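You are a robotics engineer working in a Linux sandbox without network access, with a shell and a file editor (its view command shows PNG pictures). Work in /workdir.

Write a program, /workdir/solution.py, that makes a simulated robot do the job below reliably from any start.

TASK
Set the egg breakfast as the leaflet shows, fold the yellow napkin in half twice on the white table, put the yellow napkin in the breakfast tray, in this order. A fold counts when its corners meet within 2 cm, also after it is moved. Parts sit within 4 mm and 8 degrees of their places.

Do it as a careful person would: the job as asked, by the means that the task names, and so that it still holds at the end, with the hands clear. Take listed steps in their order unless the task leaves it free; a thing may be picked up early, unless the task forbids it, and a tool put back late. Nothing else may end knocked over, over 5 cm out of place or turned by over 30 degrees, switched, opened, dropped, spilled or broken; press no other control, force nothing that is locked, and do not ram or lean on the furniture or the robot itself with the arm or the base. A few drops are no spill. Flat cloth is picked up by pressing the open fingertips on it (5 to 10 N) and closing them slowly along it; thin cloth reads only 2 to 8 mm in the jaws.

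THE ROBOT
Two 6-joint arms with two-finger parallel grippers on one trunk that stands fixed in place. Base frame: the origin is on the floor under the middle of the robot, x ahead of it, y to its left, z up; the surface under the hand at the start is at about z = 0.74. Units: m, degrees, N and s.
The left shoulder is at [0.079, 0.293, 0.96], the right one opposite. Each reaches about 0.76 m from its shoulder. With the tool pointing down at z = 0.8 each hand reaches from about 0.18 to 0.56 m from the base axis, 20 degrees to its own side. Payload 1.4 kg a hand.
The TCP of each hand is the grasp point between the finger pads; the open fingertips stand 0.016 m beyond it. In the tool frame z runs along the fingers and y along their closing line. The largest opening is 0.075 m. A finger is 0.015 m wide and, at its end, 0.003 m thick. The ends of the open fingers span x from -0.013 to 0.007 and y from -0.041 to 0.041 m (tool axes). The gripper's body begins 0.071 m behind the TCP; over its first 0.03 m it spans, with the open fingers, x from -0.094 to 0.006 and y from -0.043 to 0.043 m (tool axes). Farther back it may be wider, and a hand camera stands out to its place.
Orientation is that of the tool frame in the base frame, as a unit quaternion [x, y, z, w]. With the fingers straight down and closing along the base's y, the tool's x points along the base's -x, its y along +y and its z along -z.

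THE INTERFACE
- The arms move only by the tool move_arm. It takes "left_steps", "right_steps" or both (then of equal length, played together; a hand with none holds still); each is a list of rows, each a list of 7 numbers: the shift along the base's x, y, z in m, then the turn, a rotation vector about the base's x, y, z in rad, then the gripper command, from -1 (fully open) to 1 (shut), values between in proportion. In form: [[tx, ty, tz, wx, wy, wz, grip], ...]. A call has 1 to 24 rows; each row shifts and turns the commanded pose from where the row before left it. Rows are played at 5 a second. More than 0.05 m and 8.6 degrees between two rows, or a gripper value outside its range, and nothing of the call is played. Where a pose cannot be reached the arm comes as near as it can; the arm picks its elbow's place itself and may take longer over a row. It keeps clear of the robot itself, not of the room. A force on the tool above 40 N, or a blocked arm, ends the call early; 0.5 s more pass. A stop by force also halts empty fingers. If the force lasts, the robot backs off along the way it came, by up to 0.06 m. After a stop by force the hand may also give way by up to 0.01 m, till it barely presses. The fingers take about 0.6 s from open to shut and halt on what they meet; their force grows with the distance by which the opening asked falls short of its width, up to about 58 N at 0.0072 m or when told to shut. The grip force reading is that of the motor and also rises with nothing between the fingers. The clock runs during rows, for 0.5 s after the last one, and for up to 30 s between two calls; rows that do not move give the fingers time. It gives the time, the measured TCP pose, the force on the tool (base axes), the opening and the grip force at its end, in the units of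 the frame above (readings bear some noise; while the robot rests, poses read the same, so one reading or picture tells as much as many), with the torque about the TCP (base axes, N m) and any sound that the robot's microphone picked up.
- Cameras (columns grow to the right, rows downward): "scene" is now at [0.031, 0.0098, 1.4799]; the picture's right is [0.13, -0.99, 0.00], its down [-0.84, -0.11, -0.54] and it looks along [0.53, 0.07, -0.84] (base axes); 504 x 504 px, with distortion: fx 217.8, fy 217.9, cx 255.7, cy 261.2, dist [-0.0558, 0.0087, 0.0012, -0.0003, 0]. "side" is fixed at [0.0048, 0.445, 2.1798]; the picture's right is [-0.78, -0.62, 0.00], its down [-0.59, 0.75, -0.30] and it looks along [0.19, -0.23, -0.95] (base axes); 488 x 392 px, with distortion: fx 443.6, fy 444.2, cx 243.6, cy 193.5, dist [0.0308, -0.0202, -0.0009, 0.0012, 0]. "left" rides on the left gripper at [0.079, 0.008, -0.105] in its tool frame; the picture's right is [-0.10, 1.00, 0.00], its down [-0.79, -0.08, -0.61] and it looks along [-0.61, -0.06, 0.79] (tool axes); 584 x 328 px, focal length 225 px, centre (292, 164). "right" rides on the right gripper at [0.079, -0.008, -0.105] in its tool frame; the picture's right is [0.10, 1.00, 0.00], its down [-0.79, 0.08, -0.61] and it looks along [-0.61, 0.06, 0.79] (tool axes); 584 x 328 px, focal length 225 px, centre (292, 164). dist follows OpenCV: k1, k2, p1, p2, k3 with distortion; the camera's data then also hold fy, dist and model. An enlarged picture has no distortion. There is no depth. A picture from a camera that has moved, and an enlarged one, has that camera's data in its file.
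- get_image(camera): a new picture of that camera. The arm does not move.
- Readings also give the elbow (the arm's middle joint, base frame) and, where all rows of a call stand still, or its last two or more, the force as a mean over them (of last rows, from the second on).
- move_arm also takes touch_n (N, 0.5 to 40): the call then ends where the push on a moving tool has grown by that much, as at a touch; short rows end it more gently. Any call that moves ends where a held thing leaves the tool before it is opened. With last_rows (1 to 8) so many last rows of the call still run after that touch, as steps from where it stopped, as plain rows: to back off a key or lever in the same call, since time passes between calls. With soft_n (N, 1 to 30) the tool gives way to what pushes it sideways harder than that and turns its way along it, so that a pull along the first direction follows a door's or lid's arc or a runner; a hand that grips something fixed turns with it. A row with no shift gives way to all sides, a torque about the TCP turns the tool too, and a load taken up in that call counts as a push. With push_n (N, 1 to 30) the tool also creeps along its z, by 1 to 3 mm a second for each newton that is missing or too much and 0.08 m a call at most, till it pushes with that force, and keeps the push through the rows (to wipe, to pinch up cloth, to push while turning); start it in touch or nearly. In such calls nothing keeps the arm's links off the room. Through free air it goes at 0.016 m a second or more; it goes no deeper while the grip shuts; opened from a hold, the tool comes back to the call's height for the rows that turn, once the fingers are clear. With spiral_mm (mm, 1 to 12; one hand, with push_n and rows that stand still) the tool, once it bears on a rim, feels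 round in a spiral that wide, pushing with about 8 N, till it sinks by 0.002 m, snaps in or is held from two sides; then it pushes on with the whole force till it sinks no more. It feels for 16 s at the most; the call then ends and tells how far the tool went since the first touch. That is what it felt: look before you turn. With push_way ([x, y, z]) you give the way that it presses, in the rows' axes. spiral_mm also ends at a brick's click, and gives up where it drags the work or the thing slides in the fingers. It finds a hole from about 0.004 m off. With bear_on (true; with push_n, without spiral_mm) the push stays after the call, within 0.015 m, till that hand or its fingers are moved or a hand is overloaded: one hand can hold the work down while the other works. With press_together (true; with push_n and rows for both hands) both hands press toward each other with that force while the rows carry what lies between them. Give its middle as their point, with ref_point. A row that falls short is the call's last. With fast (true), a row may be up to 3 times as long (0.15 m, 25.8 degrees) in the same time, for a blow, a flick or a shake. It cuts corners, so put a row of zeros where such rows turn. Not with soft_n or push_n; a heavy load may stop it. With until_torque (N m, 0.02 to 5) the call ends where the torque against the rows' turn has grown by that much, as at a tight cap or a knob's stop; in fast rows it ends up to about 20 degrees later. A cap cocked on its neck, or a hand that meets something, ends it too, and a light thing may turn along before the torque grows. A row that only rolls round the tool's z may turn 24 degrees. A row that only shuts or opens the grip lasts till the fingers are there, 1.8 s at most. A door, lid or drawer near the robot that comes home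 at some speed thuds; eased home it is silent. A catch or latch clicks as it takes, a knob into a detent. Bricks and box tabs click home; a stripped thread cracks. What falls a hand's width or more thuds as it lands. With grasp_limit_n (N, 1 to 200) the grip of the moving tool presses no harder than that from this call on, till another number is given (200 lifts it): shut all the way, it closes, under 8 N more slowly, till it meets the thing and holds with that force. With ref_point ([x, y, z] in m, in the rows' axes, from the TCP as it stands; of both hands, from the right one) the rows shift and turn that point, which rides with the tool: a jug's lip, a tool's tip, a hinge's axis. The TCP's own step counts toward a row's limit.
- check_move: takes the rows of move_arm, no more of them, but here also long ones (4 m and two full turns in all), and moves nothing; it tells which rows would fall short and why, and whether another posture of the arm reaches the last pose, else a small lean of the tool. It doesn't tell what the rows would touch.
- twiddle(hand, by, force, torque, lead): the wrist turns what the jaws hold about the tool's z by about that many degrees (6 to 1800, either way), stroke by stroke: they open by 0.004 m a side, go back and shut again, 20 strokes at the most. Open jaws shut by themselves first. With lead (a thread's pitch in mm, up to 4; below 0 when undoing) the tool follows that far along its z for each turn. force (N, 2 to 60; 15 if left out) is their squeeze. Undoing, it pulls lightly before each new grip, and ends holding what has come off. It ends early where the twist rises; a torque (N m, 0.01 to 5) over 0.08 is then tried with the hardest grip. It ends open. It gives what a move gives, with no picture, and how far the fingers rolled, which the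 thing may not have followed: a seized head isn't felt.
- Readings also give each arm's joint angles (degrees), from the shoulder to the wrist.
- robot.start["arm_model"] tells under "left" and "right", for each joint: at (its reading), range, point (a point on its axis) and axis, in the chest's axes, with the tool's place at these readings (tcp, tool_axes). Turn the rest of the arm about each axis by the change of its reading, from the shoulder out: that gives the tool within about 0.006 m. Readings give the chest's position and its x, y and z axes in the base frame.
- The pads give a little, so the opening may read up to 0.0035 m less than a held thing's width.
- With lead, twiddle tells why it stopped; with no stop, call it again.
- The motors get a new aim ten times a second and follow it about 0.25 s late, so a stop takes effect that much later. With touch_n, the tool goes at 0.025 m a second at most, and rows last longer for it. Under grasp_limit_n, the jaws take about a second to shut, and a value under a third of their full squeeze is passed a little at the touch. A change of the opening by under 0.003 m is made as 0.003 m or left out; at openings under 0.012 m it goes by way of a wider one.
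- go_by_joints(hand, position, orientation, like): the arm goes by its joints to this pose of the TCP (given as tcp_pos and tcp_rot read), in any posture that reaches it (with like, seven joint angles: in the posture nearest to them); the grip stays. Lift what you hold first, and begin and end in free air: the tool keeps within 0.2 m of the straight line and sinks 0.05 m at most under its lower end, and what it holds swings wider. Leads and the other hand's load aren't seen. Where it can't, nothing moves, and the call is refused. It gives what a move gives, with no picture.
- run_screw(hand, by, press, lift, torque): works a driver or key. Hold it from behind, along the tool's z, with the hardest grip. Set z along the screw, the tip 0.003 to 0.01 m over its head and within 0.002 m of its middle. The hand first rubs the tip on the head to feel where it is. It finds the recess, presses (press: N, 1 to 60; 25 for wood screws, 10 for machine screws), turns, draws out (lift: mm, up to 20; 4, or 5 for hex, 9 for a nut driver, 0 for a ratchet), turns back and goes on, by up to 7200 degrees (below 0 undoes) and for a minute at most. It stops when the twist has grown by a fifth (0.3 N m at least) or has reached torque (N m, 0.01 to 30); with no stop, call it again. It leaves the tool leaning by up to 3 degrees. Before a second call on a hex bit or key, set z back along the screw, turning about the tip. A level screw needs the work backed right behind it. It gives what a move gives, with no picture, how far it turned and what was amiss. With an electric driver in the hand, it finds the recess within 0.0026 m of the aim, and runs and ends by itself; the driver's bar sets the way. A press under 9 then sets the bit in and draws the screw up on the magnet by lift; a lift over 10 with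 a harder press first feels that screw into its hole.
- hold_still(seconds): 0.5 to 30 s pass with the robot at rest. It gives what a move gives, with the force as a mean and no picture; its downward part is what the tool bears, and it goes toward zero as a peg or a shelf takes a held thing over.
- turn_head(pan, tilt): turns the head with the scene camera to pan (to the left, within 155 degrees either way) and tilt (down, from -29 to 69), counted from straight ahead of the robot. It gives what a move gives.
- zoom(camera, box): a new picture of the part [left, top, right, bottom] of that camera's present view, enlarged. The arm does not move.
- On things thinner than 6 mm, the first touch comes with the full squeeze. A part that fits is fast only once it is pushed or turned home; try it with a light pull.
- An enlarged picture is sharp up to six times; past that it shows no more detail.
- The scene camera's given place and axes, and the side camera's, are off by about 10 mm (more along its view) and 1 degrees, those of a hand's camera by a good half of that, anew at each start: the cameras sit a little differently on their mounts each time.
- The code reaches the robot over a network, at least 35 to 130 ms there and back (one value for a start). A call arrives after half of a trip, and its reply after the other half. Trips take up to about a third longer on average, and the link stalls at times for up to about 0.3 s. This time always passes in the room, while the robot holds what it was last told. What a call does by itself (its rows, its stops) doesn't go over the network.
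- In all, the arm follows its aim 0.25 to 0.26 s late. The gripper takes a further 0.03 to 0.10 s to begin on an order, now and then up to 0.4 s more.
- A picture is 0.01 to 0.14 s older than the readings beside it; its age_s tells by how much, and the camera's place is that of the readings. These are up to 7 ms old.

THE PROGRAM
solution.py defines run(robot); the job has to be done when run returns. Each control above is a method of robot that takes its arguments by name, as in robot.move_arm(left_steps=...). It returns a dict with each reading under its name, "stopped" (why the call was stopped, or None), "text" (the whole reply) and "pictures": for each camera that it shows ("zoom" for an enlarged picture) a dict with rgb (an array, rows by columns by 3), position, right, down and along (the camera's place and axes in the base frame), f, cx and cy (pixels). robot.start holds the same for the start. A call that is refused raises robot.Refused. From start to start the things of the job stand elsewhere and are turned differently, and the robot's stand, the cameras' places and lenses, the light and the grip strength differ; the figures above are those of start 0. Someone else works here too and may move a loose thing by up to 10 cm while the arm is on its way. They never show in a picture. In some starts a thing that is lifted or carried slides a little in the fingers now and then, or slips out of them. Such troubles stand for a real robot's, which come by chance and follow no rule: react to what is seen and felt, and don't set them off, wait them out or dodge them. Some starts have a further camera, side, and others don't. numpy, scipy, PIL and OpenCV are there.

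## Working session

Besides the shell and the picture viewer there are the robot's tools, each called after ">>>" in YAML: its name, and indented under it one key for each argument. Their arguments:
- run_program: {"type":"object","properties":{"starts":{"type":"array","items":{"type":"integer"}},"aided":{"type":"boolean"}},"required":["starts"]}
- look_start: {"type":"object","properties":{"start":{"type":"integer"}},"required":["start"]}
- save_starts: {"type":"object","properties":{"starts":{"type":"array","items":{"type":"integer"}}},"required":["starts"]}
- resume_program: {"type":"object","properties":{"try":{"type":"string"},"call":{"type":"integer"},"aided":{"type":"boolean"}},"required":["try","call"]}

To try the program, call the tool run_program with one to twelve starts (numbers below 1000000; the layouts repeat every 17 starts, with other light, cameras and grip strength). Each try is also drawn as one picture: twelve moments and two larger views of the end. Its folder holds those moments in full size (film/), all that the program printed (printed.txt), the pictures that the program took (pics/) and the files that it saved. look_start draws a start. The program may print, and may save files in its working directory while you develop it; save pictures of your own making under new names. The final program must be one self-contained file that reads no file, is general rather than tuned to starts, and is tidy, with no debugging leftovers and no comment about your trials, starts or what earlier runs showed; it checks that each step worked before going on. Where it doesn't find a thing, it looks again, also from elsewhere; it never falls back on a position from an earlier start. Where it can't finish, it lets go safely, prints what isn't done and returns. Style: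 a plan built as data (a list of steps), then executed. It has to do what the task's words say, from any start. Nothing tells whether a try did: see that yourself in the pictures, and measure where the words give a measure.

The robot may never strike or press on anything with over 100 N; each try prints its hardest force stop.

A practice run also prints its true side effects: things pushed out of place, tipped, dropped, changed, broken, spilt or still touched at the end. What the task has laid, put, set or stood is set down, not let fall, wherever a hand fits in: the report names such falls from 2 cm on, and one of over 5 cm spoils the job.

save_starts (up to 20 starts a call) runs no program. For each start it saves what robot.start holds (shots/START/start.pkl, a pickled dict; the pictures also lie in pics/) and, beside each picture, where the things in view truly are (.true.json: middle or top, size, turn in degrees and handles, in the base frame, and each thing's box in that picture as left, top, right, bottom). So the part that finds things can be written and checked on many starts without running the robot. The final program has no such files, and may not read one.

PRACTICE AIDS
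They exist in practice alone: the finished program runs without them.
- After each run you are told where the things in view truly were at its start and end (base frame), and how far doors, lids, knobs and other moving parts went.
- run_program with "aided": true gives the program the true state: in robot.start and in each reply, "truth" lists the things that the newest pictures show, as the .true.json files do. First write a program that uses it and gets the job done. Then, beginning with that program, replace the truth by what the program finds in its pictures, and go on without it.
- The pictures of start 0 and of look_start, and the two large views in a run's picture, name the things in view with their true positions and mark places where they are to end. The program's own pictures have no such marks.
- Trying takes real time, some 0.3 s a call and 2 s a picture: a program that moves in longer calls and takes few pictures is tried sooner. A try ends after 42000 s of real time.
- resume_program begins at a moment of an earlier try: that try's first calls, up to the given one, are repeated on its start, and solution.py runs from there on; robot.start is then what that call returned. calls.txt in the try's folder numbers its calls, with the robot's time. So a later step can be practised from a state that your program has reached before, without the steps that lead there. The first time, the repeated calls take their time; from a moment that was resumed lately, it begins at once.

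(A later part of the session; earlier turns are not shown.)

```bash
cd /workdir; cat src/p9b_hands.py; cat src/x_parts.py; cat src/e23.py; cat src/e28.py; cat src/x_spy.py; cat src/dev.py
```

```text
# ---------------------------------------------------------------- moves for handling cloth

END = np.array([1, 0, 16]) * MM
END_CORNERS = np.array([[6, 0, 16], [-5, 0, 16], [-13, 0, 8]]) * MM


def flat(v):
    return np.asarray(v) * [1, 1, 0]


def on_table(point, height=0.0):
    return flat(point) + (TABLE + height) * Z


def fingertips(T):
    return apply(T, END)


def slanted(yaw, pitch, roll=-90):
    """A tool rotation that points to a heading and that far below level, by default with one finger over the other (degrees)."""
    return pointing(yaw * DEG, (90 - pitch) * DEG) @ rot(roll * DEG * Z)


def opened(T, opening):
    """The pose in which the lower finger stays where it is at T when the shut hand opens."""
    return shifted(T, np.sign(T[2, 1]) * T[:3, 1] * opening / 2)


def leading(T, gap, normal):
    """The fingertips' corner that first meets a face with this normal; at an upright face, that of the lower finger."""
    corners = lattice(END_CORNERS, np.outer([gap / 2, gap / 2 + 3 * MM, -gap / 2, -gap / 2 - 3 * MM], Y))
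    if normal[2] == 0:
        corners = corners[apply(T, corners)[:, 2] < fingertips(T)[2]]
    return corners[(apply(T, corners) @ normal).argmin()]


def against(T, gap, normal, offset):
    """The pose, shifted along the normal, in which the fingertips just meet the plane with that normal and offset."""
    return shifted(T, (offset - apply(T, leading(T, gap, normal)) @ normal) * normal)


def through(keys, speed):
    """For each arm a path that eases its fingertips through its key poses, in step with the other's."""
    tips = {arm: [T @ pose(END) for T in poses] for arm, poses in keys.items()}
    lengths = np.max([[max(norm((B - A)[:3, 3]), 0.14 * norm(rotvec(B @ inv(A)))) for A, B in zip(poses, poses[1:])]
                      for poses in tips.values()], axis=0)
    marks = np.r_[0, np.cumsum(lengths + 1e-6)]
    places = np.interp(eased(marks[-1], speed) * marks[-1], marks, np.arange(len(marks))) * (1 - 1e-9)
    return {arm: [blend(poses[int(u)], poses[int(u) + 1], u % 1) @ pose(-END) for u in places] for arm, poses in tips.items()}


class Hands:
    """Moves of the fingertips, in which the wrists give way as far as reach and room demand."""
    TURNS = np.array([v for v in lattice(*(np.outer([0, 1, -1], axis) for axis in (X, Y, Z))) if 0 < np.abs(v).sum() < 3])

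    def __init__(self, cell):
        self.cell, self.body = cell, cell.body

    def crowding(self, arm, T, opening=4 * MM, others=(), room=8 * MM):
        """The cost of a pose for coming near the joints' limits, the robot's body, the things or the other arm."""
        lacks = [(7 * DEG - arm.margin(T)) / (1.5 * DEG), (12 * MM - arm.guard(T)) / (3 * MM),
                 (room - self.cell.clearance(arm, T, opening, touching=True)) / (2 * MM),
                 (35 * MM - self.cell.apart({**dict(others), arm: T}, opening)) / (8 * MM)]
        return (np.maximum(lacks, 0) ** 2).sum()

    def posture(self, arm, point, wish, leeway=(15, 15, 15), also=(), start=None, **needs):
        """The pose with the fingertips at a point that keeps nearest to a wished rotation.

        The leeway is in degrees about the tool's axes.  The pose has to be possible `also` when shifted by some offsets.
        """
        def cost(x):
            T = held_at(point, wish @ rot(x), END)
            return ((x / np.radians(leeway)) ** 2).sum() + sum(self.crowding(arm, shifted(T, by), **needs) for by in (0, *also))

        starts = [np.zeros(3)] + ([] if start is None else [rotvec(wish.T @ start[:3, :3])])
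        best, x = min(((cost(x), x) for x in starts), key=first)
        turns, step = unit(self.TURNS), 12 * DEG
        while step > DEG and best > 0:
            for k, turn in enumerate(turns):
                value = cost(x + step * turn)
                if value < best - 1e-3:
                    best, x, turns = value, x + step * turn, np.roll(turns, -k, 0)
                    break
            else:
                step /= 2
        return held_at(point, wish @ rot(x), END)

    def glide(self, keys, speed, rest=0, opening=4 * MM):
        """Takes fingertips through keys, each of which gives some arms a point, a wished rotation and its leeway."""
        poses = {arm: [arm.target] for arm in keys[0]}
        for key in keys:
            for arm, wanted in key.items():
                latest = {other: path[-1] for other, path in poses.items()}
                poses[arm].append(self.posture(arm, *wanted, start=latest[arm], others=latest, opening=opening))
        if self.body.move(through(poses, speed), rest=rest, free=False)['stopped']:
            raise Trouble('a hand has met something')

    def draw(self, ways, speed=0.05):
        """Takes each of some hands through offsets from where it is, without turning it."""
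        keys = [{arm: (fingertips(arm.target) + by, arm.target[:3, :3]) for arm, by in zip(ways, offsets)}
                for offsets in zip(*ways.values())]
        self.glide(keys, speed, opening=max(arm.opening for arm in ways))

    def open(self, arms, opening):
        """Opens hands by raising the upper finger."""
        self.body.move({arm: [opened(arm.target, share * opening) for share in (0.5, 1, 1)] for arm in arms},
                       {arm: [opening] for arm in arms}, free=False)

    def touch(self, arm, T, normal, offset, force=5, margin=0.0):
        """Feels, near the pose T and from a margin before it, for a face of the table.  Returns the tool's spot that meets it."""
        T, push, share = against(T, arm.opening, normal, offset), -force * normal, 0
        for depth in np.arange(MM - margin, 20 * MM, 8 * MM):
            path = arm.line(shifted(T, -depth * normal), 0.035)
            shares = [share] * len(path) + ([1, 1] if share else [0.33, 0.66, 1, 1, 1])
            self.body.move({arm: path}, rest=len(shares) - len(path), free=False, pushes=np.outer(shares, push))
            unhindered, share = arm.true(arm.goal + arm.give(arm.goal, push), arm.errors), 1
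            if (fingertips(arm.pose) - fingertips(unhindered)) @ normal > 4.5 * MM:
                return leading(arm.pose, arm.opening, normal)
        raise Trouble('the table is not to be felt')

    def probe(self, arm, point, wish, leeway):
        """Feels for the top at a point, in about the wished posture.  Returns the tool's spot and the motor angles at the touch."""
        T = self.posture(arm, point, wish, leeway, [0.07 * Z], room=14 * MM)
        self.cell.travel({arm: shifted(T, 0.07 * Z)}, {arm: 0})
        self.body.move({arm: arm.line(shifted(T, 0.03 * Z), 0.07)}, rest=1)
        touched = self.touch(arm, T, Z, point[2], 4, 12 * MM), arm.q
        self.body.move({arm: arm.line(shifted(T, 0.07 * Z), 0.07, arm.pose)}, free=False)
        return touched

    def press(self, arm, T, force):
        """Lowers the fingertips from above a pose until they press on what lies there.  Returns the tool's spot that does."""
        low = shifted(T, 0.025 * Z)
        self.body.move({arm: arm.line(low, 0.07)}, rest=1)
        self.body.settle({arm: low}, 1.5 * MM, 2)
        return self.touch(arm, T, Z, fingertips(T)[2], force)

    def rise(self, arm):
        self.body.move({arm: arm.line(shifted(arm.pose, 0.06 * Z), 0.06, arm.pose)}, free=False)

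    def stroke(self, arm, keys, force):
        """Presses the shut fingertips on cloth and slides them through key poses.  Returns how far they have gone."""
        height = fingertips(keys[0])[2]
        self.cell.travel({arm: shifted(keys[0], 0.065 * Z)}, {arm: 0})
        self.cell.belief.feel(arm, self.press(arm, keys[0], 5), Z, height)
        start = fingertips(arm.pose)
        path = [against(shifted(T, start - fingertips(keys[0])), 0, Z, height) for T in through({arm: keys}, 0.06)[arm]]
        steps = flat(np.diff([start, *map(fingertips, path)], axis=0))
        pushes = force * (0.25 * steps / np.maximum(np.linalg.norm(steps, axis=1, keepdims=True), MM) - Z)
        self.body.move({arm: path}, rest=2, free=False, pushes=pushes)
        end = fingertips(arm.pose)
        top = self.posture(arm, end + 0.055 * Z, keys[-1][:3, :3])
        self.body.move({arm: [held_at(end + 0.055 * share * Z, blend(keys[-1], top, share ** 2)[:3, :3], END)
                              for share in (0.02, 0.08, 0.2, 0.45, 0.8, 1)]}, free=False)
        return flat(end - start)

    def drag(self, arm, points, wish, leeway, force):
        """Draws cloth along with the shut fingers, through points on its top.  Returns how far they have gone."""
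        needs = dict(also=[0.06 * Z + 0.012 * unit(flat(points[-1] - arm.base))], room=12 * MM)
        start = self.posture(arm, points[0], wish, leeway, **needs)
        end = self.posture(arm, points[-1], start[:3, :3], **needs)
        start = self.posture(arm, points[0], end[:3, :3], **needs)
        points = [*points[:-1], points[-1] + 2 * MM * unit(points[-1] - points[-2])]
        keys = [held_at(point, blend(start, end, k / (len(points) - 1))[:3, :3], END) for k, point in enumerate(points)]
        return self.stroke(arm, keys, force)

    def wheel(self, arm, point, pivot, angle):
        """Turns cloth about a pivot, with the shut fingers pressed on a point of its top and turning along."""
        shares, options = np.linspace(0, 1, 7), []
        points = [np.minimum(pivot + rot(share * angle * Z) @ (point - pivot), [2, self.cell.left - 0.03, 2]) for share in shares]
        for swing in (0, 15, -15, 30):
            middle = heading(points[3] - arm.base) + swing * DEG
            keys = [self.posture(arm, point, pointing(middle + (share - 0.5) * angle), (8, 25, 1), [0.05 * Z], room=12 * MM)
                    for point, share in zip(points, shares)]
            options.append((sum(self.crowding(arm, T, room=12 * MM) + 3 * (1 + T[2, 2]) for T in keys), keys))
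            if options[-1][0] < 2:
                break
        self.stroke(arm, min(options, key=first)[1], 4.5)
def ring(k): return Seat(pose([TRAY.RINGS[k][0],TRAY.RING_Y,6*MM]),RING,7*MM)
def bowl(k): return Seat(pose([TRAY.RINGS[k][0],TRAY.RING_Y,32.3*MM]),BOWL,19*MM)
def job(egg=14):
    return [Part('egg cup',CUP,30,ring(0)),Part('egg cup',CUP,30,ring(3)),Part('salt shaker',SALT,30,ring(1)),Part('pepper shaker',PEPPER,30,ring(2)),
      Part('brown boiled egg',BROWN_EGG,egg,bowl(0)),Part('white boiled egg',WHITE_EGG,egg,bowl(3)),Part('wooden egg spoon',SPOON,25,Seat(pose([0,.0788,.016]),SLOT))]
def nearest_truth(robot,part):
    return min(robot.truth[part.name],key=lambda t:norm(np.array(t['centre'])-part.middle))
def tilt_of(T): return np.arccos(np.clip(T[2,2],-1,1))/DEG
def versus(robot,c,part):
    """estimate and truth in the tray frame"""
    if part.pose is None: return 'none'
    t=nearest_truth(robot,part); tr=apply(inv(true_pose(robot.truth['breakfast tray'][0])),t['centre']); es=apply(inv(c.belief.tray),part.middle)
    return f"err{mm(es-tr).tolist()} tilt {tilt_of(part.pose):.0f}/{t['tilt']}"
def in_seat(robot,part):
    goal=apply(true_pose(robot.truth['breakfast tray'][0])@part.seat.pose,part.shape.middle); t=min(robot.truth[part.name],key=lambda t:norm(np.array(t['centre'])-goal))
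    return mm((np.array(t['centre'])-goal)@true_pose(robot.truth['breakfast tray'][0])[:3,:3]).tolist(),t['tilt'],round(wrap((t['yaw']-robot.truth['breakfast tray'][0]['yaw'])*DEG)/DEG)
def spy(robot,c,S):
    robot.data=[]; look=c.belief.look; R=c.body.right; S.fits=[]; S.label=''
    def keep(*k):
        p=look(*k); robot.data.append(dict(call=len(robot.log)-1,label=S.label,camera=p.pose,tool=R.pose,gap=R.gap,tray=c.belief.tray,parts=[(q.name,q.pose,q.placed) for q in S.parts],truth=dict(robot.truth),hand=bool(k) and k[0] is not None,load0=R.load and R.load.pose,anchor=S.anchor,
          arms={a.side:(a.pose,a.gap) for a in c.body.arms},side=k[0].side if k and k[0] is not None else 'scene')); return p
    c.belief.look=keep; g=globals(); lk=g['likelier']
    def lk1(f,a,b):
        def f1(x): r=f(x); S.fits.append(r); return r
        S.fits=[]; r=lk(f1,a,b); S.fits=S.fits[-2:] if len(S.fits)<=2 else [S.fits[0],S.fits[-1]]; return r
    seek0=g['seek']
    def seek1(*a,**k):
        f=seek0(*a,**k)
        if S.label.startswith(('inspect','check')): S.fits.append(f)
        return f
    g['seek']=seek1; g['likelier']=lk1; see=c.belief.see_tray
    def see1(*a,**k): S.trayfit=see(*a,**k); return S.trayfit
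    c.belief.see_tray=see1
    def wrap_(name):
        f=getattr(S,name)
        def h(part,*a,**k):
            S.fits=[]; S.trayfit=None; S.label=name+' '+part.name; n=len(robot.data)
            try: return f(part,*a,**k)
            finally:
                if len(robot.data)>n: robot.data[-1].update(result=part.pose,load=R.load and R.load.pose,part=part.name,fit=S.fits[-1].pose if S.fits else None,traypose=S.trayfit and S.trayfit.pose,after=c.belief.tray)
                more=''
                if name=='sight' and part.pose is not None and R.load:
                    sh,tu=part.shape.miss(part.pose,c.belief.tray@part.seat.pose); more=f'off{mm(-sh@c.belief.tray[:3,:3]).tolist()} {norm(tu)/DEG:.0f}d held{mm(apply(R.load.pose,part.shape.waist)).tolist()} true{in_seat(robot,part)[0]}'
                if name=='follow' and part.pose is not None: more=f'tool{mm(apply(inv(R.pose),apply(part.pose,part.shape.waist))).tolist()}'
                robot.say(' ',name,[round(x.support,2) for x in S.fits],'T%.2f'%S.trayfit.support if S.trayfit else '',versus(robot,c,part),more)
        setattr(S,name,h)
    for n in ('inspect','follow','sight','check'): wrap_(n)
    def note(name):
        f=getattr(S,name)
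        def h(part,*a,**k):
            if name=='attempt':
                if time.time()-robot.t0>getattr(robot.__dict__.get('cap'),'real',1e9): raise KeyboardInterrupt
                robot.say('==',part.name)
            try: r=f(part,*a,**k)
            except Trouble as e:
                if name in ('attempt',): robot.say('TROUBLE',e,in_seat(robot,part))
                raise
            if name=='pick': robot.say('picked gap',mm(R.gap),'tilt',round(tilt_of(R.pose@pose(rotation=rot(np.pi*X)))),'q',(R.q/DEG).round().astype(int).tolist(),'place q',(R.joints(r[0])/DEG).round().astype(int).tolist(),'' if r[1] else 'VIA')
            elif name=='attempt': robot.say('RESULT',part.name,part.sits,*in_seat(robot,part),'tray',robot.truth['breakfast tray'][0]['centre'][:2])
            return r
        setattr(S,name,h)
    for n in ('pick','attempt'): note(n)
    ins=S.insert; jd=S.judge
    def insert(part,aim,bias):
        h=ins(part,aim,bias); robot.say('  insert',mm(bias),'high',mm(h),*in_seat(robot,part)); return h
    def judge(part,pics):
        v=jd(part,pics); robot.say('  judge',part.name[:6],round(v,2),(motion(inv(c.belief.tray@part.seat.pose)@part.pose,part.shape.middle)*[1e3,1e3,1e3,57,57,57]).round(1).tolist(),*in_seat(robot,part)); return v
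    S.insert=insert; S.judge=judge
    survey0=S.survey
    def survey():
        S.label='survey'; survey0()
        robot.say('survey',len(S.views),[None if p.pose is None else 'S' if p.sits else (int(1e3*norm(np.array(nearest_truth(robot,p)['centre'])-p.middle)),int(tilt_of(p.pose))) for p in S.parts])
    S.survey=survey
def true_part(t,shape): return held_at(np.array(t['centre']),rot(t['yaw']*DEG*Z)@rot(t['tilt']*DEG*Y),shape.middle)
VIEWS=[(0,10,0,.42),(35,10,-15,.38),(-30,25,10,.34)]
@recorded
def run(robot):
    c=Cell(robot); L,R=c.body.arms; S=Setter(c,job()); spy(robot,c,S); b=c.belief; robot.cap=36*60
    c.park(L,R); c.find_tray(); T=true_pose(robot.truth['breakfast tray'][0]); robot.say('tray',mm(motion(b.tray@inv(T),T[:3,3])))
    S.survey()
    robot.say('calib',c.calibrate(R),'tray',mm(motion(b.tray@inv(T),T[:3,3])))
    S.survey()
    try:
        for part in S.parts:
            try: S.set(part)
            except Trouble as e: robot.say('FAILED',e)
        S.review()
    except KeyboardInterrupt: pass
    robot.say('END',[in_seat(robot,p)[:2] for p in S.parts])
@recorded
def run(robot):
    c,F,shots=start_cloth(robot); rng=np.random.default_rng(int(abs(robot.start['left_tcp_pos'][1])*1e4))
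    Drape.SLACK=[20,32,44][int(abs(robot.start['left_tcp_pos'][1])*1e4+.5)%3]*MM; robot.say('SLACK',I(Drape.SLACK))
    tidy,smooth,short,draw,hover=Corner.tidy,Corner.smooth,Corner.shortfalls,Corner.draw_on,Corner.hover
    def stack(s):
        K=corners(robot); ws=[rot(a*DEG*Z)@s.inward for a in (45,-45)]; order=[i for i in (0,3,2,1) if norm(flat(K[i]-s.tip))<.07]
        if order==[2,1]: order=[1,2]
        P=K[order]; return 'K%s u %s v %s z %s max %d'%(''.join(map(str,order)),*(I((P-s.tip0)@w) for w in ws),I(P[:,2]-TABLE-s.floor),max([0]+I([norm(a-b) for a,b in itertools.combinations(P,2)])))
    def guard(f,name):
        def h(s,*a,**k):
            try: return f(s,*a,**k)
            except Trouble as e: robot.say('TROUBLE',name,e); raise
        return h
    def ti(s,*a):
        s.tip0=s.tip; robot.say('TIDY',s.arm.side,'span',I(s.SPAN),stack(s)); tidy(s,*a); robot.say('TIDIED',stack(s))
    def sh(s): r=short(s); robot.say('  short',I([x[0] for x in r]),stack(s)); return r
    def dr(s,hem,lack,spot,way):
        H=F.hands; rise,press=H.rise,H.press
        def p(arm,T,f):
            r=press(arm,T,f); c.belief.look(arm); robot.say('  pressed',hem,'gap',mm(arm.gap),'off',I((fingertips(arm.pose)-fingertips(T))@way),'z',I(fingertips(arm.pose)[2]-TABLE),stack(s)); return r
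        def r(arm): c.belief.look(arm); robot.say('  squeezed gap',mm(arm.gap),stack(s)); rise(arm)
        H.rise,H.press=r,p
        try: draw(s,hem,lack,spot,way)
        finally: H.rise,H.press=rise,press
    Corner.tidy,Corner.shortfalls,Corner.draw_on,Corner.smooth=ti,guard(sh,'short'),guard(dr,'draw'),guard(smooth,'smooth')
    cloth(robot,c,F,shots)
import sys, itertools
VIEWS=[(0,10,0,.42),(35,10,-15,.38),(-30,25,10,.34)]
def corners(robot): return np.array(robot.truth['yellow napkin'][0]['own_corners'])
def I(v): return np.round(np.asarray(v)*1000).astype(int).tolist()
def offs(K):
    if max(norm(K[0]-K[i]) for i in (1,2,3))<.15: return f'{I(K[1:]-K[0])} max {max(I([norm(a-b) for a,b in itertools.combinations(K,2)]))}'
    return ' '.join(f'{i}-{j}:{I(K[i]-K[j])}' for i,j in ((3,0),(2,1)) if norm(K[i]-K[j])<.12)
def virtual(c):
    for (x,r),sh in zip(TRAY.RINGS,(CUP,SALT,PEPPER,CUP)):
        T=c.belief.tray@pose([x,TRAY.RING_Y,TRAY.FLOOR]); c.things.append(Thing(sh,T))
        if sh is CUP: c.things.append(Thing(BROWN_EGG,shifted(T,.019*Z)))
def watch(robot,c,F,hands=True):
    L,R=arms=c.body.arms; H=F.hands; robot.cloth=[]; look=c.belief.look; count={}
    if getattr(robot.__dict__.get('data'),'append',None) is None: robot.data=[]
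    def keep(*k):
        p=look(*k)
        robot.data.append(dict(call=len(robot.log)-1,camera=p.pose,arms=[a.pose for a in arms],gaps=[a.gap for a in arms],K=corners(robot),x=c.belief.x.copy(),left=c.left)); return p
    c.belief.look=keep
    def state(): return ' '.join(f'{a.side[0].upper()}{I(fingertips(a.pose)-TABLE*Z)}g{mm(a.gap)}' for a in arms if abs(a.pose[1,3])<.62 and a.pose[0,3]>.24)
    def shots(label,eyes=()):
        y=c.belief.tray[1,3]; c.belief.look(None,box(.2,.7,y+.08,y+.6) if 'tray' not in label or label[-1] in '01' else box(.25,.7,y-.2,y+.25)); K=corners(robot)
        robot.say('   ',label,I(K-TABLE*Z),offs(K),state())
        for a in eyes: c.belief.look(a)
    def caller(depth=2):
        f=sys._getframe(depth)
        while f.f_code.co_name in ('draw','h','drag','haul','<lambda>'): f=f.f_back
        n=f.f_code.co_name.replace('_',' '); count[n]=count.get(n,-1)+1; return f'{n} {count[n]}'
    def after(obj,name,fn):
        f=getattr(obj,name)
        def h(*a,**k):
            who=caller()  if name in ('glide','stroke') else None
            try: r=f(*a,**k)
            except Trouble as e: robot.say('TROUBLE',name,e); raise
            fn(who,r,*a,**k); return r
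        setattr(obj,name,h)
    post=H.posture; whys=[]
    def posture(arm,point,wish,*a,**k):
        T=post(arm,point,wish,*a,**k); J=H.crowding(arm,T,**{n:v for n,v in k.items() if n in ('opening','others','room')})
        whys.append(f"{arm.side[0]}{(rotvec(wish.T@T[:3,:3])/DEG).round().astype(int).tolist()}".replace(' ','')+(f'J{J:.0f}' if J>1.5 else '')); return T
    H.posture=posture
    def flush():
        odd=[w for w in whys if 'J' in w]; del whys[:]; return ' '.join(odd)
    def glided(who,r,keys,*a,**k):
        odd=flush()
        if odd: robot.say('      keys',odd)
        shots(who,list(keys[0]) if hands and k.get('rest') else ())
    after(H,'glide',glided)
    def stroked(who,r,arm,keys,*a): robot.say('stroke',I(fingertips(keys[0])[:2]),I((fingertips(keys[-1])-fingertips(keys[0]))[:2]),'did',I(r[:2]),flush()); shots(who)
    after(H,'stroke',stroked)
    feel=c.belief.feel
    def felt(arm,spot,n,o,q=None):
        at=lambda:fingertips(arm.true(arm.q if q is None else q,arm.errors)); p=at(); feel(arm,spot,n,o,q); robot.say('felt' if q is None else 'rehearsed',n,mm(at()-p))
    c.belief.feel=felt
    def near(P): K=corners(robot); return I((P-K[np.linalg.norm(K-P,axis=1).argmin()])[:2])
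    after(F,'survey',lambda who,r,*a:robot.say('survey',I(np.linalg.norm(sides(r[1]),axis=1)),round(heading(sides(r[1])[1])/DEG),[near(P) for P in r[1]],'   seen',I(corners(robot)-TABLE*Z),offs(corners(robot))))
    after(F,'corner',lambda who,r,arm,n,*a:robot.say('sight '+arm.side if arm else 'corner','HIDDEN' if r is n else '','moved',I((r-n)[:2]),'err',near(r)))
    after(F,'jutting',lambda who,r,n,*a:robot.say('jutting',I(r[0]),'over',I(r[1]-c.left),'moved',I((r-n)[:2]),'true',I(corners(robot)-[0,c.left,TABLE])))
    after(F,'grip',lambda who,r,P,*a:(robot.say('grip',r,'hold',I(P-fingertips(L.pose)),flush()),shots('gripped',[L])))
    after(F,'straddle',lambda who,r,*a:(robot.say('straddle',I(r),I((corners(robot)[3]-fingertips(R.pose))@R.pose[:3,:3]),flush()),shots('both',[R])))
    after(F,'find_edges',lambda who,r:robot.say('edges',I(c.near-robot.truth['white table'][0]['top'][0]+.35),I(c.left-robot.truth['white table'][0]['top'][1]-.708),flush()))
    for n in ('present','take','bring','free','turn_packet'): after(F,n,lambda *a:None)
    see=Drape.see0=getattr(Drape,'see0',Drape.see_inset)
    def see_inset(s,arm): see(s,arm); robot.say('insets',I(list(s.insets.values())),'tail',I(s.tails[L]),'skew',round(s.skew))
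    Drape.see_inset=see_inset
    hem=Drape.hem0=getattr(Drape,'hem0',Drape.see_hem)
    def see_hem(s): hem(s); robot.say('hem err',*map(near,s.corners.values()))
    Drape.see_hem=see_hem
    mv=c.body.move
    def move(paths,*a,**k):
        r=mv(paths,*a,**k)
        for arm,p in paths.items():
            e=arm.pose[:3,3]-p[-1][:3,3]
            if norm(e)>12*MM and 'pushes' not in k and sys._getframe(1).f_code.co_name not in ('travel','stroke'): robot.say('  off',sys._getframe(1).f_code.co_name,arm.side,I(e))
        return r
    c.body.move=move; return shots
def start_cloth(robot):
    c=Cell(robot); F=Folder(c); L,R=c.body.arms; c.park(L,R); c.find_tray(); shots=watch(robot,c,F)
    for a in (R,L): robot.say('calib',c.calibrate(a))
    return c,F,shots
def cloth(robot,c,F,shots):
    F.free(); virtual(c); F.find_edges(); F.fold_once(); c.park(*c.body.arms); shots('FOLD 1'); F.fold_again(); c.park(*c.body.arms); shots('FOLD 2'); F.put_in_tray()
    try: F.check_tray()
    finally: shots('IN tray'); robot.say('bed',I(apply(inv(c.belief.tray),corners(robot))-TRAY.BED))

# ---- development only
import pickle, time, traceback, base64, zlib
np.set_printoptions(precision=2,suppress=True,linewidth=220,legacy='1.25')
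def strip(r):
    return {a:(b if a!='pictures' else {c:{x:y for x,y in d.items() if x!='rgb'} for c,d in b.items()}) for a,b in r.items() if a!='text'}
class Recorder:
    def __init__(s,robot):
        s.robot=robot; s.start=robot.start; s.Refused=robot.Refused; s.log=[('start',{},strip(robot.start))]; s.truth={}; s.lines=[]; s.t=0; s.t0=time.time(); s.note(robot.start)
    def note(s,r):
        s.t=r.get('t',s.t)
        if 'truth' in r:
            s.seen=r['truth']
            for n in {t['name'] for t in r['truth']}: s.truth[n]=[t for t in r['truth'] if t['name']==n]
    def __getattr__(s,name):
        def call(**k):
            r=getattr(s.robot,name)(**k); s.log.append((name,k,dict(strip(r),text=r.get('text','')[:3000]))); s.note(r)
            odd=[l for l in r.get('text','').split('\n') if l.strip() and not l.startswith(('t:','left_','right_','chest','head','truth','picture','zoom','scene','stops so far')) and 'joints allow' not in l]
            if odd and name not in ('zoom','get_image'): s.say('!!',name,' | '.join(odd)[:160])
            return r
        return call
    def say(s,*a): s.lines.append(f'[{len(s.log)-1} t={s.t:.0f} r={time.time()-s.t0:.0f}] '+' '.join(map(str,a)))
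def recorded(fn):
    def run(robot):
        rec=Recorder(robot)
        try: fn(rec)
        except Trouble as e: rec.say("ENDED",e); print("ended:",e)
        except Exception: rec.say(traceback.format_exc()); print(traceback.format_exc()[-300:])
        finally: pickle.dump(rec.log,open('log.pkl','wb')); pickle.dump(rec.__dict__.get('data'),open('data.pkl','wb')); open('log.txt','w').write('\n'.join(rec.lines)+'\n')
    return run
def mm(v): return np.round(np.asarray(v)*1000,1)
def true_pose(t): return pose([t['centre'][0],t['centre'][1],TABLE],rot(t['yaw']*DEG*Z))
SIG={0: [0.46, -0.02], 1: [0.444, -0.028], 2: [0.522, -0.155], 3: [0.502, -0.083], 4: [0.393, -0.063], 5: [0.479, -0.115], 6: [0.467, -0.162], 7: [0.455, -0.119], 8: [0.491, -0.028], 9: [0.526, -0.123], 10: [0.525, -0.217], 11: [0.406, -0.057], 12: [0.461, -0.113], 13: [0.41, -0.108], 14: [0.477, -0.071], 15: [0.404, -0.137], 16: [0.495, -0.242]}
def layout(robot):
    c=np.array(robot.truth['breakfast tray'][0]['centre'][:2]); return min(SIG,key=lambda i:norm(c-SIG[i]))
```

```bash
cd /workdir; cat src/p8_parts.py
```

```text
# ---------------------------------------------------------------- setting the parts

class Part(Thing):
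    """A thing to be set, with the grip force that it bears and its seat.

    It is `placed` while it rests in the seat, and `sits` if it does so properly.  `home` is a flat spot that it has left.
    """

    def __init__(self, name, shape, squeeze, seat):
        super().__init__(shape, None)
        self.name, self.squeeze, self.seat = name, squeeze, seat
        self.doubt, self.home, self.placed, self.sits, self.mistakes = None, None, False, False, []


class Route:
    """The way into a seat.

    The soft arm cannot hit a snug ring or a slot, so the part's low edge is dipped in and drawn against the wall.
    Each stage has its number of rows, the part's lean towards that wall (degrees), how far the part stays back from it
    and above the seat (mm), the pull towards the wall and the push down (N).  Each try has its shift towards the wall,
    and the height above the seat at which the part counts as in (mm).
    """

    def __init__(self, stages, tries):
        self.stages, self.tries = stages, np.array(tries) * MM


RING = Route([(0, 8, 6, 13, 0, 0), (4, 8, 6, 2, 0, 0), (3, 8, 0, 2, 0, 0.5), (2, 8, 0, 2, 1.8, 0.5), (6, 0, 0, 0, 1.8, 0.5),
              (2, 0, 0, 0, 1, 1.5)], [(0, 2.6), (-2.5, 3.1), (2.5, 3.6), (-1, 4.1)])
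BOWL = Route([(0, 0, 0, 11, 0, 0), (5, 0, 0, 0, 0, 0), (2, 0, 0, 0, 0, 2)], [(0, 3.5), (0, 6), (0, 8)])
SLOT = Route([(0, 0, 3, 14, 0, 0), (5, 0, 3, 2, 0, 0), (4, 0, -2, 1, 0.8, 0.2), (2, 0, -2, 1, 1.4, 0.5), (2, 0, 0, 0, 0.8, 1.2)],
             [(0, 3.4), (2.5, 3.6), (-2.5, 3.9), (1, 4.2)])


class Seat:
    """A place in the tray's frame, which covers a part up to the height `hidden`, and the route into it."""

    def __init__(self, T, route, hidden=-1.0):
        self.pose, self.route, self.hidden = T, route, hidden


def hover(T):
    """The pose from which the hand looks at a thing, and goes straight to its grip at T."""
    return shifted(T, 25 * MM * Z - 35 * MM * T[:3, 2])


def tilts_by(angles, ways=6):
    """Rotation vectors that tip a thing by some angles to all sides, and the one that doesn't."""
    return np.array([0 * X] + [angle * DEG * level(2 * np.pi * k / ways) for angle in angles for k in range(ways)])


def apparent(shift, ray):
    """The length of a shift, with its part along a camera's ray counting less, as that is seen less well."""
    return norm(shift - 0.6 * (shift @ unit(ray)) * unit(ray))


class Setter:
    """Finds the parts, and sets them in the tray with the right hand."""

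    def __init__(self, cell, parts):
        self.cell, self.body, self.belief, self.arm = cell, cell.body, cell.belief, cell.body.right
        self.parts, self.views = parts, []
        self.origin = self.anchor = None
        cell.things += parts

    # ---- seeing from afar

    def veiled(self, picture, part=None):
        """The picture without what covers a part or, with no part, without the parts that don't sit in the tray."""
        picture = picture.copy()
        for other in self.parts:
            if other.pose is not None and other is not part:
                if not other.sits if part is None else (norm(other.middle - picture.eye) < norm(part.middle - picture.eye) and
                                                        norm(other.middle[:2] - part.middle[:2]) > 0.015):
                    picture.block(other.surface, 1.5 * MM * picture.scale(other.middle))
        return picture

    def see_tray(self, arm, pictures, within):
        """Learns from pictures of the tray and of what sits in it, and corrects their poses by it."""
        load = [(Sunk(part.shape, part.seat.hidden), part.seat.pose) for part in self.parts if part.sits]
        fit = self.belief.see_tray(arm, [self.veiled(picture) for picture in pictures], within, load)
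        if fit:
            for picture in pictures:
                picture.pose = self.belief.tray @ inv(fit.pose) @ picture.pose
            for part in self.parts:
                part.pose = self.belief.tray @ part.seat.pose if part.sits else part.pose
        return fit

    def overview(self):
        """The head's picture of the tray, with the arms out of the way."""
        self.withdraw()
        self.cell.park(*self.body.arms)
        self.belief.loosen_tray(3 * MM)
        for _ in range(2):
            picture = self.cell.tray_picture(self.belief.tray)
            if self.see_tray(None, [picture], 12 * MM):
                return picture
            self.cell.find_tray()
        raise Trouble('the tray is not where it was')

    def survey(self):
        """Finds the tray and the loose parts anew, and looks farther afield for those not found."""
        tray, self.views = self.overview(), []
        for part in self.parts:
            part.pose, part.placed = part.pose if part.sits else None, part.sits
        for pictures in self.outlooks(tray):
            self.views += pictures
            if self.search(pictures):
                break

    def outlooks(self, tray):
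        """Sets of pictures: the tray and the place to its right, the rest of the table, then views from the hand."""
        x, y = self.belief.tray[:2, 3]
        yield [tray, self.belief.look(None, box(x - 0.19, x + 0.2, y - 0.53, y - 0.11, TABLE, TABLE + 0.05))]
        yield [self.belief.look(None, box(0.2, 0.75, y + side, y + side + 0.45)) for side in (-0.85, -0.3, 0.08)]
        for turn in (-25, 0, 30):
            R = pointing(turn * DEG, 35 * DEG)
            self.cell.travel({self.arm: pose(self.arm.base * [1, 1, 0] + 0.42 * level(turn * DEG) + (SAFE + 0.06) * Z, R)})
            yield [self.belief.look(self.arm)]

    def view_of(self, part):
        """The picture from afar that shows a part best."""
        return max(self.views, key=lambda p: p.shows(p.project(part.surface)).mean() ** 4 * p.scale(part.middle))

    def search(self, pictures):
        """Looks all over the pictures for the parts that are lost, clearest first.  Tells whether all are found."""
        lost, finds = [part for part in self.parts if part.pose is None], []
        nearest = self.belief.tray[0, 3] - TRAY.HALF[1] - 0.06
        for picture in pictures:
            white = self.cell.whites['scene'] if picture is self.views[0] else picture.white()
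            for shape in {part.shape for part in lost}:
                alike = [part for part in lost if part.shape is shape]
                fits = [appraise(picture, white, shape, self.belief.tray @ part.seat.pose, spread(3 * MM, 8 * DEG)) for part in alike]
                for fit in fits + scan(picture, white, shape, nearest):
                    middle = apply(fit.pose, shape.middle)
                    mistakes = sum(norm(middle - place) < 0.025 for part in alike for place in part.mistakes)
                    finds.append((fit.score * 0.7 ** mistakes, middle, fit.pose, alike))
        for score, middle, T, alike in sorted(finds, key=first, reverse=True):
            part = next((part for part in alike if part.pose is None), None)
            if part and score > 0.28 and all(other.pose is None or other.distance(middle) > 4 * MM for other in self.parts):
                part.pose, part.doubt = T, None
        return all(part.pose is not None for part in lost)

    # ---- seeing from the hand

    def close_up(self, points, margin):
        """An enlarged picture from the hand that holds the points with a margin."""
        return self.belief.look(self.arm, lattice(points[::5], box(*[-margin, margin] * 3)))

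    def inspect(self, part):
        """Finds a part that was seen from afar again, in the stance that both cameras bear out."""
        picture = self.veiled(self.close_up(part.surface, 22 * MM), part)
        scene, shape, middle = self.view_of(part), part.shape, part.middle
        guesses = [part.pose] + [held_at(middle, T[:3, :3], shape.middle) for T in shape.stances() if shape is not SPOON]
        afar = [Fit(shape, [scene], T, resting_doubt(shape, T, 5 * MM), 4 * MM, middle) for T in guesses]
        afar = afar[:2] + sorted(afar[2:], key=lambda fit: -fit.support)[:4 if isinstance(shape, Egg) else 2]
        wide = spread(np.array([8, 8, 5]) * MM, 0.5 * DEG)
        near = [seek(picture, shape, fit.pose, fit.covariance + wide, middle, 26 * MM) for fit in afar]
        scores = [0.5 * a.support + b.support - (a.strain + b.strain) / 300 + 0.06 * upright(b.pose) for a, b in zip(afar, near)]
        fit = near[int(np.argmax(scores))]
        if isinstance(shape, Shaker) and shape.capped(picture, fit.pose) < -0.3 * upright(fit.pose):
            fit = Fit(shape, [picture], shape.reversed(fit.pose), fit.covariance + wide / 9, 3 * MM, middle)
        if fit.support < 0.35 or fit.count < 25:
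            part.mistakes.append(middle)
            raise Trouble(f'the {part.name} is not where it was seen')
        part.pose, part.doubt = fit.pose, fit.covariance

    def follow(self, part):
        """Fits a resting part anew, after the hand has moved."""
        shape = Sunk(part.shape, part.seat.hidden) if part.placed else part.shape
        picture = self.veiled(self.close_up(part.surface, 14 * MM), part)
        across = unit(np.cross(part.middle - picture.eye, Z))
        ways = across, unit(np.cross(across, part.middle - picture.eye))
        fit = likelier(lambda reach: seek(picture, shape, part.pose, part.doubt + spread(reach / 2, 0.4 * DEG),
                                          part.middle, reach, ways), 5 * MM, 16 * MM)
        if fit.support < 0.3:
            raise Trouble(f'the {part.name} is not where it should be')
        part.pose, part.doubt = fit.pose, fit.covariance

    def seat_view(self, part):
        """A close-up of a part and its seat's surroundings, and the correction that the tray gives to its pose."""
        floor = box(-0.022, 0.022, -0.022, 0.022) + self.site(part) * [1, 1, 0]
        whole, picture = self.belief.look(self.arm), self.close_up(np.vstack([part.surface, floor.repeat(5, 0)]), 12 * MM)
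        before = picture.pose
        for within in (10 * MM, 30 * MM):
            if self.see_tray(self.arm, [whole, picture], within):
                return self.veiled(picture, part), picture.pose @ inv(before)
            self.belief.loosen_tray(5 * MM)
        raise Trouble('the tray is not where it was')

    def sight(self, part):
        """Sees how the part lies in the fingers, where it may have slid, and where that puts it over the tray."""
        arm, shape = self.arm, part.shape
        if not self.holds(part):
            raise Trouble(f'the {part.name} has slipped out')
        tool, part.pose = arm.pose, arm.pose @ arm.load.pose
        picture, correction = self.seat_view(part)
        tool = correction @ tool
        pad, axis = apply(tool, 9 * MM * Z), tool[:3, 1]
        across = unit(np.cross(axis, pad - picture.eye))
        frame = np.c_[across, axis, np.cross(across, axis)]

        def fitted(slid):
            doubt = spread(np.array([1.5, 0.6, 1]) * MM, 0.6 * DEG, frame)
            if not slid:
                return Fit(shape, [picture], tool @ self.anchor, doubt, 4 * MM, pad)
            swing = 0 if isinstance(shape, Egg) else 7 * DEG
            doubt = doubt + spread(np.array([3, 0, 1.5]) * MM, [DEG, swing, DEG], frame) + spread(shape.width / 6 * Z, 0)
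            turns = np.unique(np.arange(-2, 3) * 1.7 * swing)[:, None] * axis
            return seek(picture, shape, tool @ self.anchor, doubt, pad, 0.4 * shape.width + 2 * MM, frame.T[::2], turns)

        fit = likelier(fitted, False, True)
        if fit.support < 0.2:
            raise Trouble(f'the {part.name} does not show in the fingers')
        arm.load.pose, part.pose = inv(tool) @ fit.pose, fit.pose
        if norm(fit.x * [1, 1, 1, 0.04, 0.04, 0.04]) > 3.5 * MM:
            self.anchor = arm.load.pose

    def check(self, part):
        """Sees how a part has come to rest in its seat: from the hand and, unless a ring holds it, from the head."""
        part.pose, part.placed = self.belief.tray @ part.seat.pose, True
        pictures, tray = [self.seat_view(part)[0]], self.belief.tray
        if part.seat.route is not RING:
            pictures.append(self.veiled(self.overview(), part))
            pictures[0].pose = self.belief.tray @ inv(tray) @ pictures[0].pose
        part.sits = self.judge(part, pictures) < (0.88 if part.seat.route is RING else 0.75)

    def judge(self, part, pictures):
        """Fits a part in its seat, and tells how much of the leeway of 4 mm and 8 degrees it clearly takes up."""
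        shape, seat, T = part.shape, part.seat, self.belief.tray @ part.seat.pose
        doubt, pivot, turns = spread(np.array([2.5, 2.5, 2]) * MM, np.array([8, 2, 3]) * DEG, T), shape.middle, tilts_by([])
        if seat.route is BOWL:
            doubt, pivot, turns = spread(0.6 * MM, 15 * DEG), shape.BALL, tilts_by([11, 23, 36])
        elif seat.route is RING:
            doubt, pivot, turns = spread(2 * MM, 8 * DEG), 0 * X, tilts_by([11, 25])
        seen, pivot = Sunk(shape, seat.hidden), apply(T, pivot)

        def fitted(askew):
            starts = [seek(picture, seen, T, doubt, pivot, 3 * np.sqrt(doubt[0, 0]), turns=turns).x
                      for picture in pictures] if askew else [np.zeros(6)]
            return max((Fit(seen, pictures, T, doubt, 2.5 * MM, pivot, x) for x in starts), key=lambda fit: fit.support)

        fit = likelier(fitted, False, True)
        if fit.support < 0.22:
            raise Trouble(f'the {part.name} has not stayed where it was put')
        part.pose, part.doubt = fit.pose, fit.covariance
        shift = max(apparent(part.middle - apply(T, shape.middle), part.middle - picture.eye) for picture in pictures)
        tilt = norm(between(part.pose[:3, shape.AXIS], T[:3, shape.AXIS]))
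        return max(shift / (4 * MM), tilt / (8 * DEG)) - max(0, 0.7 - fit.support)

    def holds(self, part):
        return -5 * MM < self.arm.gap - part.shape.width < 3 * MM

    # ---- planning

    def site(self, part):
        return (self.belief.tray @ part.seat.pose)[:3, 3]

    def opening(self, part):
        return part.shape.width + 14 * MM

    def wall(self, part, place):
        """The way to the wall that guides a part: a ring's near side, or the slot's side towards the tray's bed."""
        return -self.belief.tray[:3, 1] if part.seat.route is SLOT else unit((self.arm.base - place) * [1, 1, 0])

    def staged(self, part, place, stage):
        """The motion that takes a part from a place to a stage of its route there, and the force at that stage."""
        _, lean, back, height, pull, push = stage
        way = self.wall(part, place)
        x = np.r_[(height * Z - back * way) * MM, lean * DEG * np.cross(Z, way)]
        return nudge(x, place + 0.4 * part.shape.width * way), pull * way - push * Z

    def rating(self, part, U, place, seating, bound=np.inf):
        """The cost of the tool's pose U for a part at a place, where it may be about to be seated."""
        arm = self.arm
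        if U[2, 2] > -0.3 or arm.margin(U) < 1.5 * DEG:
            return np.inf
        poses = [U, hover(U)] + ([self.staged(part, place, part.seat.route.stages[1])[0] @ U] if seating else [])
        margin, q = min(map(arm.margin, poses + [shifted(U, 0.03 * Z)])), arm.inverse(U)
        cost = (max(0, 12 * DEG - margin) / (4 * DEG)) ** 2 + (max(0, 22 * MM - arm.slack(U)) / (5 * MM)) ** 2
        cost += (q[4] / (40 * DEG)) ** 2 + (q[5] / (70 * DEG)) ** 2
        if margin < 1.5 * DEG or cost > bound:
            return np.inf
        cups = [other for other in self.parts if other.shape is CUP and other.sits and norm(other.middle[:2] - place[:2]) < 0.022]
        centres, radii = arm.spheres(U, part.shape.width)
        room = min([self.cell.clearance(arm, P, self.opening(part), [part] + cups, part.shape is SPOON, loaded=False)
                    for P in poses + [blend(U, poses[1], 0.3)]] + [arm.guard(P) - 5 * MM for P in poses] +
                   [3 * (cup.distance(centres) - radii).min() for cup in cups])
        return cost + (max(0, 9 * MM - room) / (2.5 * MM)) ** 2 + 20 * max(0, -room / MM) if room > -4 * MM else np.inf

    def reach(self, part, hold, turns, seating):
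        """The cost and the best pose of the tool that has this hold on a part in one of some poses."""
        best = np.inf, None
        for T, cost in turns:
            if cost < best[0]:
                cost += self.rating(part, T @ hold, T[:3, 3], seating, best[0] - cost)
                best = min(best, (cost, T @ hold), key=first)
        return best

    def seatings(self, part):
        return part.shape.turns(self.belief.tray @ part.seat.pose, part.seat.route is not RING)

    def ways(self, part, turns, seating=False, only=None):
        """For each hold, what reach gives, with the hold's own cost shared between picking and placing."""
        ways = []
        for k, (hold, own) in enumerate(part.shape.holds()):
            cost, U = self.reach(part, hold, turns, seating) if only is None or only[k][1] is not None else (np.inf, None)
            ways.append((cost + own / 2, U, seating))
        return ways

    def stops(self, part):
        """Poses in which a part can be left for a while on a free, flat spot: upright ones first."""
        base, shape = self.arm.base, part.shape
        bed = lattice([-0.045 * X, 0.045 * X], [-0.04 * Y, 0.04 * Y]) + TRAY.BED
        spots = [spot for spot in [*apply(self.belief.tray, bed), *(other.home for other in self.parts if other.home is not None)]
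                 if all(other is part or other.pose is None or other.distance(spot + 0.02 * Z) > 0.04 for other in self.parts)]
        spots = sorted(spots, key=lambda spot: abs(norm((spot - base)[:2]) - 0.35))[:3]
        standing = [pose(spot) for spot in spots if shape in (CUP, SALT, PEPPER)]
        return standing + [shifted(shape.lying(heading(spot - base) + turn * DEG), spot) for turn in (0, -50, 50, -95, 95) for spot in spots]

    def plan(self, part, direct):
        """The tool's poses for picking and placing a part, and whether that is in its seat.

        A part that can't be brought to its seat in one grip is first put down elsewhere, turned a better way.
        """
        def cheapest(picks, ends):
            return min(((a[0] + b[0], a[1]) + b[1:] for a, b in zip(picks, ends)), key=first)

        picks, ends = self.ways(part, part.shape.turns(part.pose, False)), direct
        for stop in self.stops(part):
            if cheapest(picks, ends)[0] < 45:
                break
            later = 15 + cheapest(self.ways(part, part.shape.turns(stop, False), only=ends), ends)[0]
            if later < cheapest(picks, ends)[0]:
                places = self.ways(part, part.shape.turns(stop, True))
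                ends = [min(end, (cost + later, U, False), key=first) for end, (cost, U, _) in zip(ends, places)]
        if cheapest(picks, ends)[0] == np.inf:
            raise Trouble(f'there is no way to grip the {part.name}')
        return cheapest(picks, ends)[1:]

    # ---- doing

    def pick(self, part):
        """Takes a part, and returns the tool's pose for placing it and whether that is in its seat."""
        arm, body, direct = self.arm, self.body, self.ways(part, self.seatings(part), True)
        grip, *end = self.plan(part, direct)
        for k in range(3):
            above = hover(grip)
            if norm(arm.target[:3, 3] - above[:3, 3]) > 0.025 or norm(rotvec(above @ inv(arm.target))) > 25 * DEG:
                self.withdraw()
                self.cell.travel({arm: self.raised(above, 0.03)}, {arm: self.opening(part)})
                body.move({arm: arm.line(above, 0.09)}, rest=1)
            elif k:
                break
            (self.inspect if part.doubt is None else self.follow)(part)
            grip, *end = self.plan(part, direct)
        spot = apply(inv(grip) @ part.pose, part.shape.waist)
        path = arm.line(hover(grip), 0.08) + arm.line(blend(grip, hover(grip), 0.2), 0.07, hover(grip))
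        body.move({arm: path}, {arm: [self.opening(part)]}, rest=1)
        for k in range(4):
            self.follow(part)
            grip = held_at(apply(part.pose, part.shape.waist), self.square(part, grip), spot)
            if k == 3 or norm(grip[:3, 3] - arm.pose[:3, 3]) < (1.8 + 0.6 * k) * MM:
                break
            body.adjust(arm, grip, free=part.shape is not SPOON)
        held, self.origin = inv(arm.pose) @ part.pose, (arm.pose, part.surface[:, 2].min())
        body.grip(arm, 0, 2, grasp_limit_n=part.squeeze)
        if not self.holds(part):
            raise Trouble(f'the {part.name} is not in the fingers')
        self.anchor = shifted(held, -apply(held, part.shape.waist)[1] * Y)
        if part.home is None and part.seat.route is RING and upright(part.pose):
            part.home = part.pose[:3, 3]
        arm.load, part.placed = Thing(part.shape, self.anchor), False
        return end

    def square(self, part, T):
        """The tool's rotation, corrected so that the closing line lies across the part's axis."""
        axis = part.pose[:3, part.shape.AXIS]
        return rot(between(T[:3, 1], unit(T[:3, 1] - (T[:3, 1] @ axis) * axis))) @ T[:3, :3]

    def raised(self, T, by):
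        """A pose that much higher, drawn back as far as it takes to stay in reach."""
        back = unit((self.arm.base - T[:3, 3]) * [1, 1, 0])
        options = [shifted(T, by * Z + step * back) for step in np.arange(0, 0.05, 0.01)]
        return next((U for U in options if self.arm.margin(U) > 2 * DEG), T)

    def withdraw(self):
        """Lifts the hand clear of the things if it is down among them."""
        arm = self.arm
        if arm.target[2, 3] < SAFE - 0.03:
            self.body.move({arm: arm.line(self.raised(arm.target, SAFE - 0.02 - arm.target[2, 3]), 0.1)})

    def carry(self, part, T):
        """Carries the part to the tool pose T, no higher than it takes to pass all else."""
        arm, routes = self.arm, []
        for height in (0.05, 0.07, 0.09, 0.11, 0.13):
            lifts = [max(TABLE + height - apply(U, arm.load.surface)[:, 2].min(), least)
                     for U, least in ((arm.target, 0.025), (T, 0.008))]
            start, end = self.raised(arm.target, lifts[0]), self.raised(T, lifts[1])
            swing = [self.raised(U, max(0, min(start[2, 3], end[2, 3]) - U[2, 3])) for U in arm.sweep(end, 0.14, start=start)]
            room = min(min(self.cell.clearance(arm, U, part.shape.width, [part], litter=0.012), arm.guard(U) + 12 * MM) for U in swing)
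            routes.append((room, arm.line(start, 0.07) + swing + arm.line(T, 0.08, end)))
            if room > 24 * MM:
                break
        self.body.move({arm: max(routes, key=first)[1]}, rest=1)

    def seated(self, part, aim):
        """The tool's pose that takes the part from where it was just seen to an aim."""
        shift, turn = part.shape.miss(part.pose, self.belief.tray @ aim)
        return nudge(np.r_[shift, turn], apply(part.pose, part.shape.waist * (part.shape is SPOON))) @ self.arm.pose

    def bring(self, part, T):
        """Carries the part over its seat, where the tool is to have the pose T, and returns the part's aim."""
        goal, _ = min(self.seatings(part), key=lambda way: norm(part.shape.miss(T @ self.arm.load.pose, way[0])[1]) / DEG + way[1] / 10)
        aim = inv(self.belief.tray) @ goal
        self.carry(part, shifted(self.staged(part, self.site(part), part.seat.route.stages[0])[0] @ T, 11 * MM * Z))
        self.sight(part)
        return aim

    def insert(self, part, aim, bias):
        """Lines the part up while the hand's camera watches it and the seat, then takes it along the seat's route.

        The route is shifted towards the guiding wall by the bias.  Returns how far the part has stayed above the aim.
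        """
        arm, stages, site = self.arm, part.seat.route.stages, self.site(part)
        start, _ = self.staged(part, site, stages[0])
        for k in range(4):
            self.body.adjust(arm, start @ self.seated(part, aim))
            self.sight(part)
            miss = motion(start @ self.seated(part, aim) @ inv(arm.pose), part.pose[:3, 3])
            if norm(miss[:3] * [1, 1, 0.5]) < (3 + 0.5 * k) * MM and norm(miss[3:]) < 3 * DEG:
                break
        home, path, pushes = shifted(self.seated(part, aim), bias * self.wall(part, site)), [arm.pose], [np.zeros(3)]
        for stage in stages[1:]:
            (offset, push), shares = self.staged(part, self.site(part), stage), np.arange(1, stage[0] + 1) / stage[0]
            path += [blend(path[-1], offset @ home, share) for share in shares]
            pushes += [pushes[-1] + share * (push - pushes[-1]) for share in shares]
        arm.goal, seen = arm.q, inv(arm.pose) @ part.pose
        self.body.move({arm: path[1:]}, pushes=pushes[1:], free=False)
        self.belief.loosen_tray(1.5 * MM)
        return -part.shape.miss(arm.pose @ seen, self.belief.tray @ aim)[0][2]

    def place(self, part, T):
        """Puts the part in its seat, lets go and looks at the result."""
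        arm, aim = self.arm, self.bring(part, T)
        if self.rating(part, self.seated(part, aim), self.site(part), True) == np.inf:
            _, T = self.reach(part, inv(arm.load.pose), self.seatings(part), True)
            if T is None:
                raise Trouble(f'the {part.name} lies badly in the fingers')
            aim = self.bring(part, T)
        for bias, height in part.seat.route.tries:
            if self.insert(part, aim, bias) < height:
                self.let_go()
                return self.check(part)
            self.body.adjust(arm, shifted(arm.pose, 20 * MM * Z), free=False)
            self.sight(part)
        raise Trouble(f'the {part.name} does not go into its place')

    def lay(self, part, T):
        """Puts the part down on a flat spot, with the tool at T."""
        self.carry(part, shifted(T, 12 * MM * Z))
        self.body.adjust(self.arm, T, speed=0.02, free=False)
        self.let_go()
        part.pose = None

    def let_go(self):
        """Eases off the arm, opens the fingers and draws back."""
        arm = self.arm
        arm.goal, arm.way = arm.q, np.zeros(6)
        self.body.move({arm: [arm.pose] * 4}, {arm: np.linspace(arm.gap, arm.gap + 11 * MM, 5)[[0, 1, 2, 4]]}, free=False)
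        arm.load, arm.goal = None, arm.q
        up = shifted(arm.pose, 0.012 * Z)
        away = hover(arm.pose) if arm.margin(hover(arm.pose)) > 0 else self.raised(up, 0.02)
        self.body.move({arm: arm.line(up, 0.04) + arm.line(away, 0.07, up)}, rest=1, free=False)

    def give_up(self, part):
        """Frees the hand after a trouble: what it still holds is put back where it was taken."""
        with suppress(Trouble):
            if self.arm.load and self.holds(part):
                T, floor = self.origin
                self.lay(part, shifted(T, (floor - apply(T, self.arm.load.surface)[:, 2].min()) * Z))
        if self.arm.opening == 0:
            self.let_go()
        part.pose, part.placed, part.sits = None, False, False

    def attempt(self, part):
        """Brings a part one grip nearer to its seat."""
        if part.pose is None:
            self.survey()
        if part.pose is None:
            raise Trouble(f'the {part.name} is not to be seen')
        T, seating = self.pick(part)
        (self.place if seating else self.lay)(part, T)

    def set(self, part):
        """Brings a part into its seat, whatever way it lies."""
        for _ in range(9):
            try:
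                self.attempt(part)
            except Trouble:
                self.give_up(part)
            if part.sits:
                return
        raise Trouble(f'the {part.name} is not in its place')

    def review(self):
        """Looks from the head whether the parts still sit; the eggs stand for their cups."""
        picture = self.overview()
        for part in self.parts:
            if part.sits and part.shape is not CUP:
                try:
                    part.sits = self.judge(part, [self.veiled(picture, part)]) < 1
                except Trouble:
                    self.give_up(part)
```

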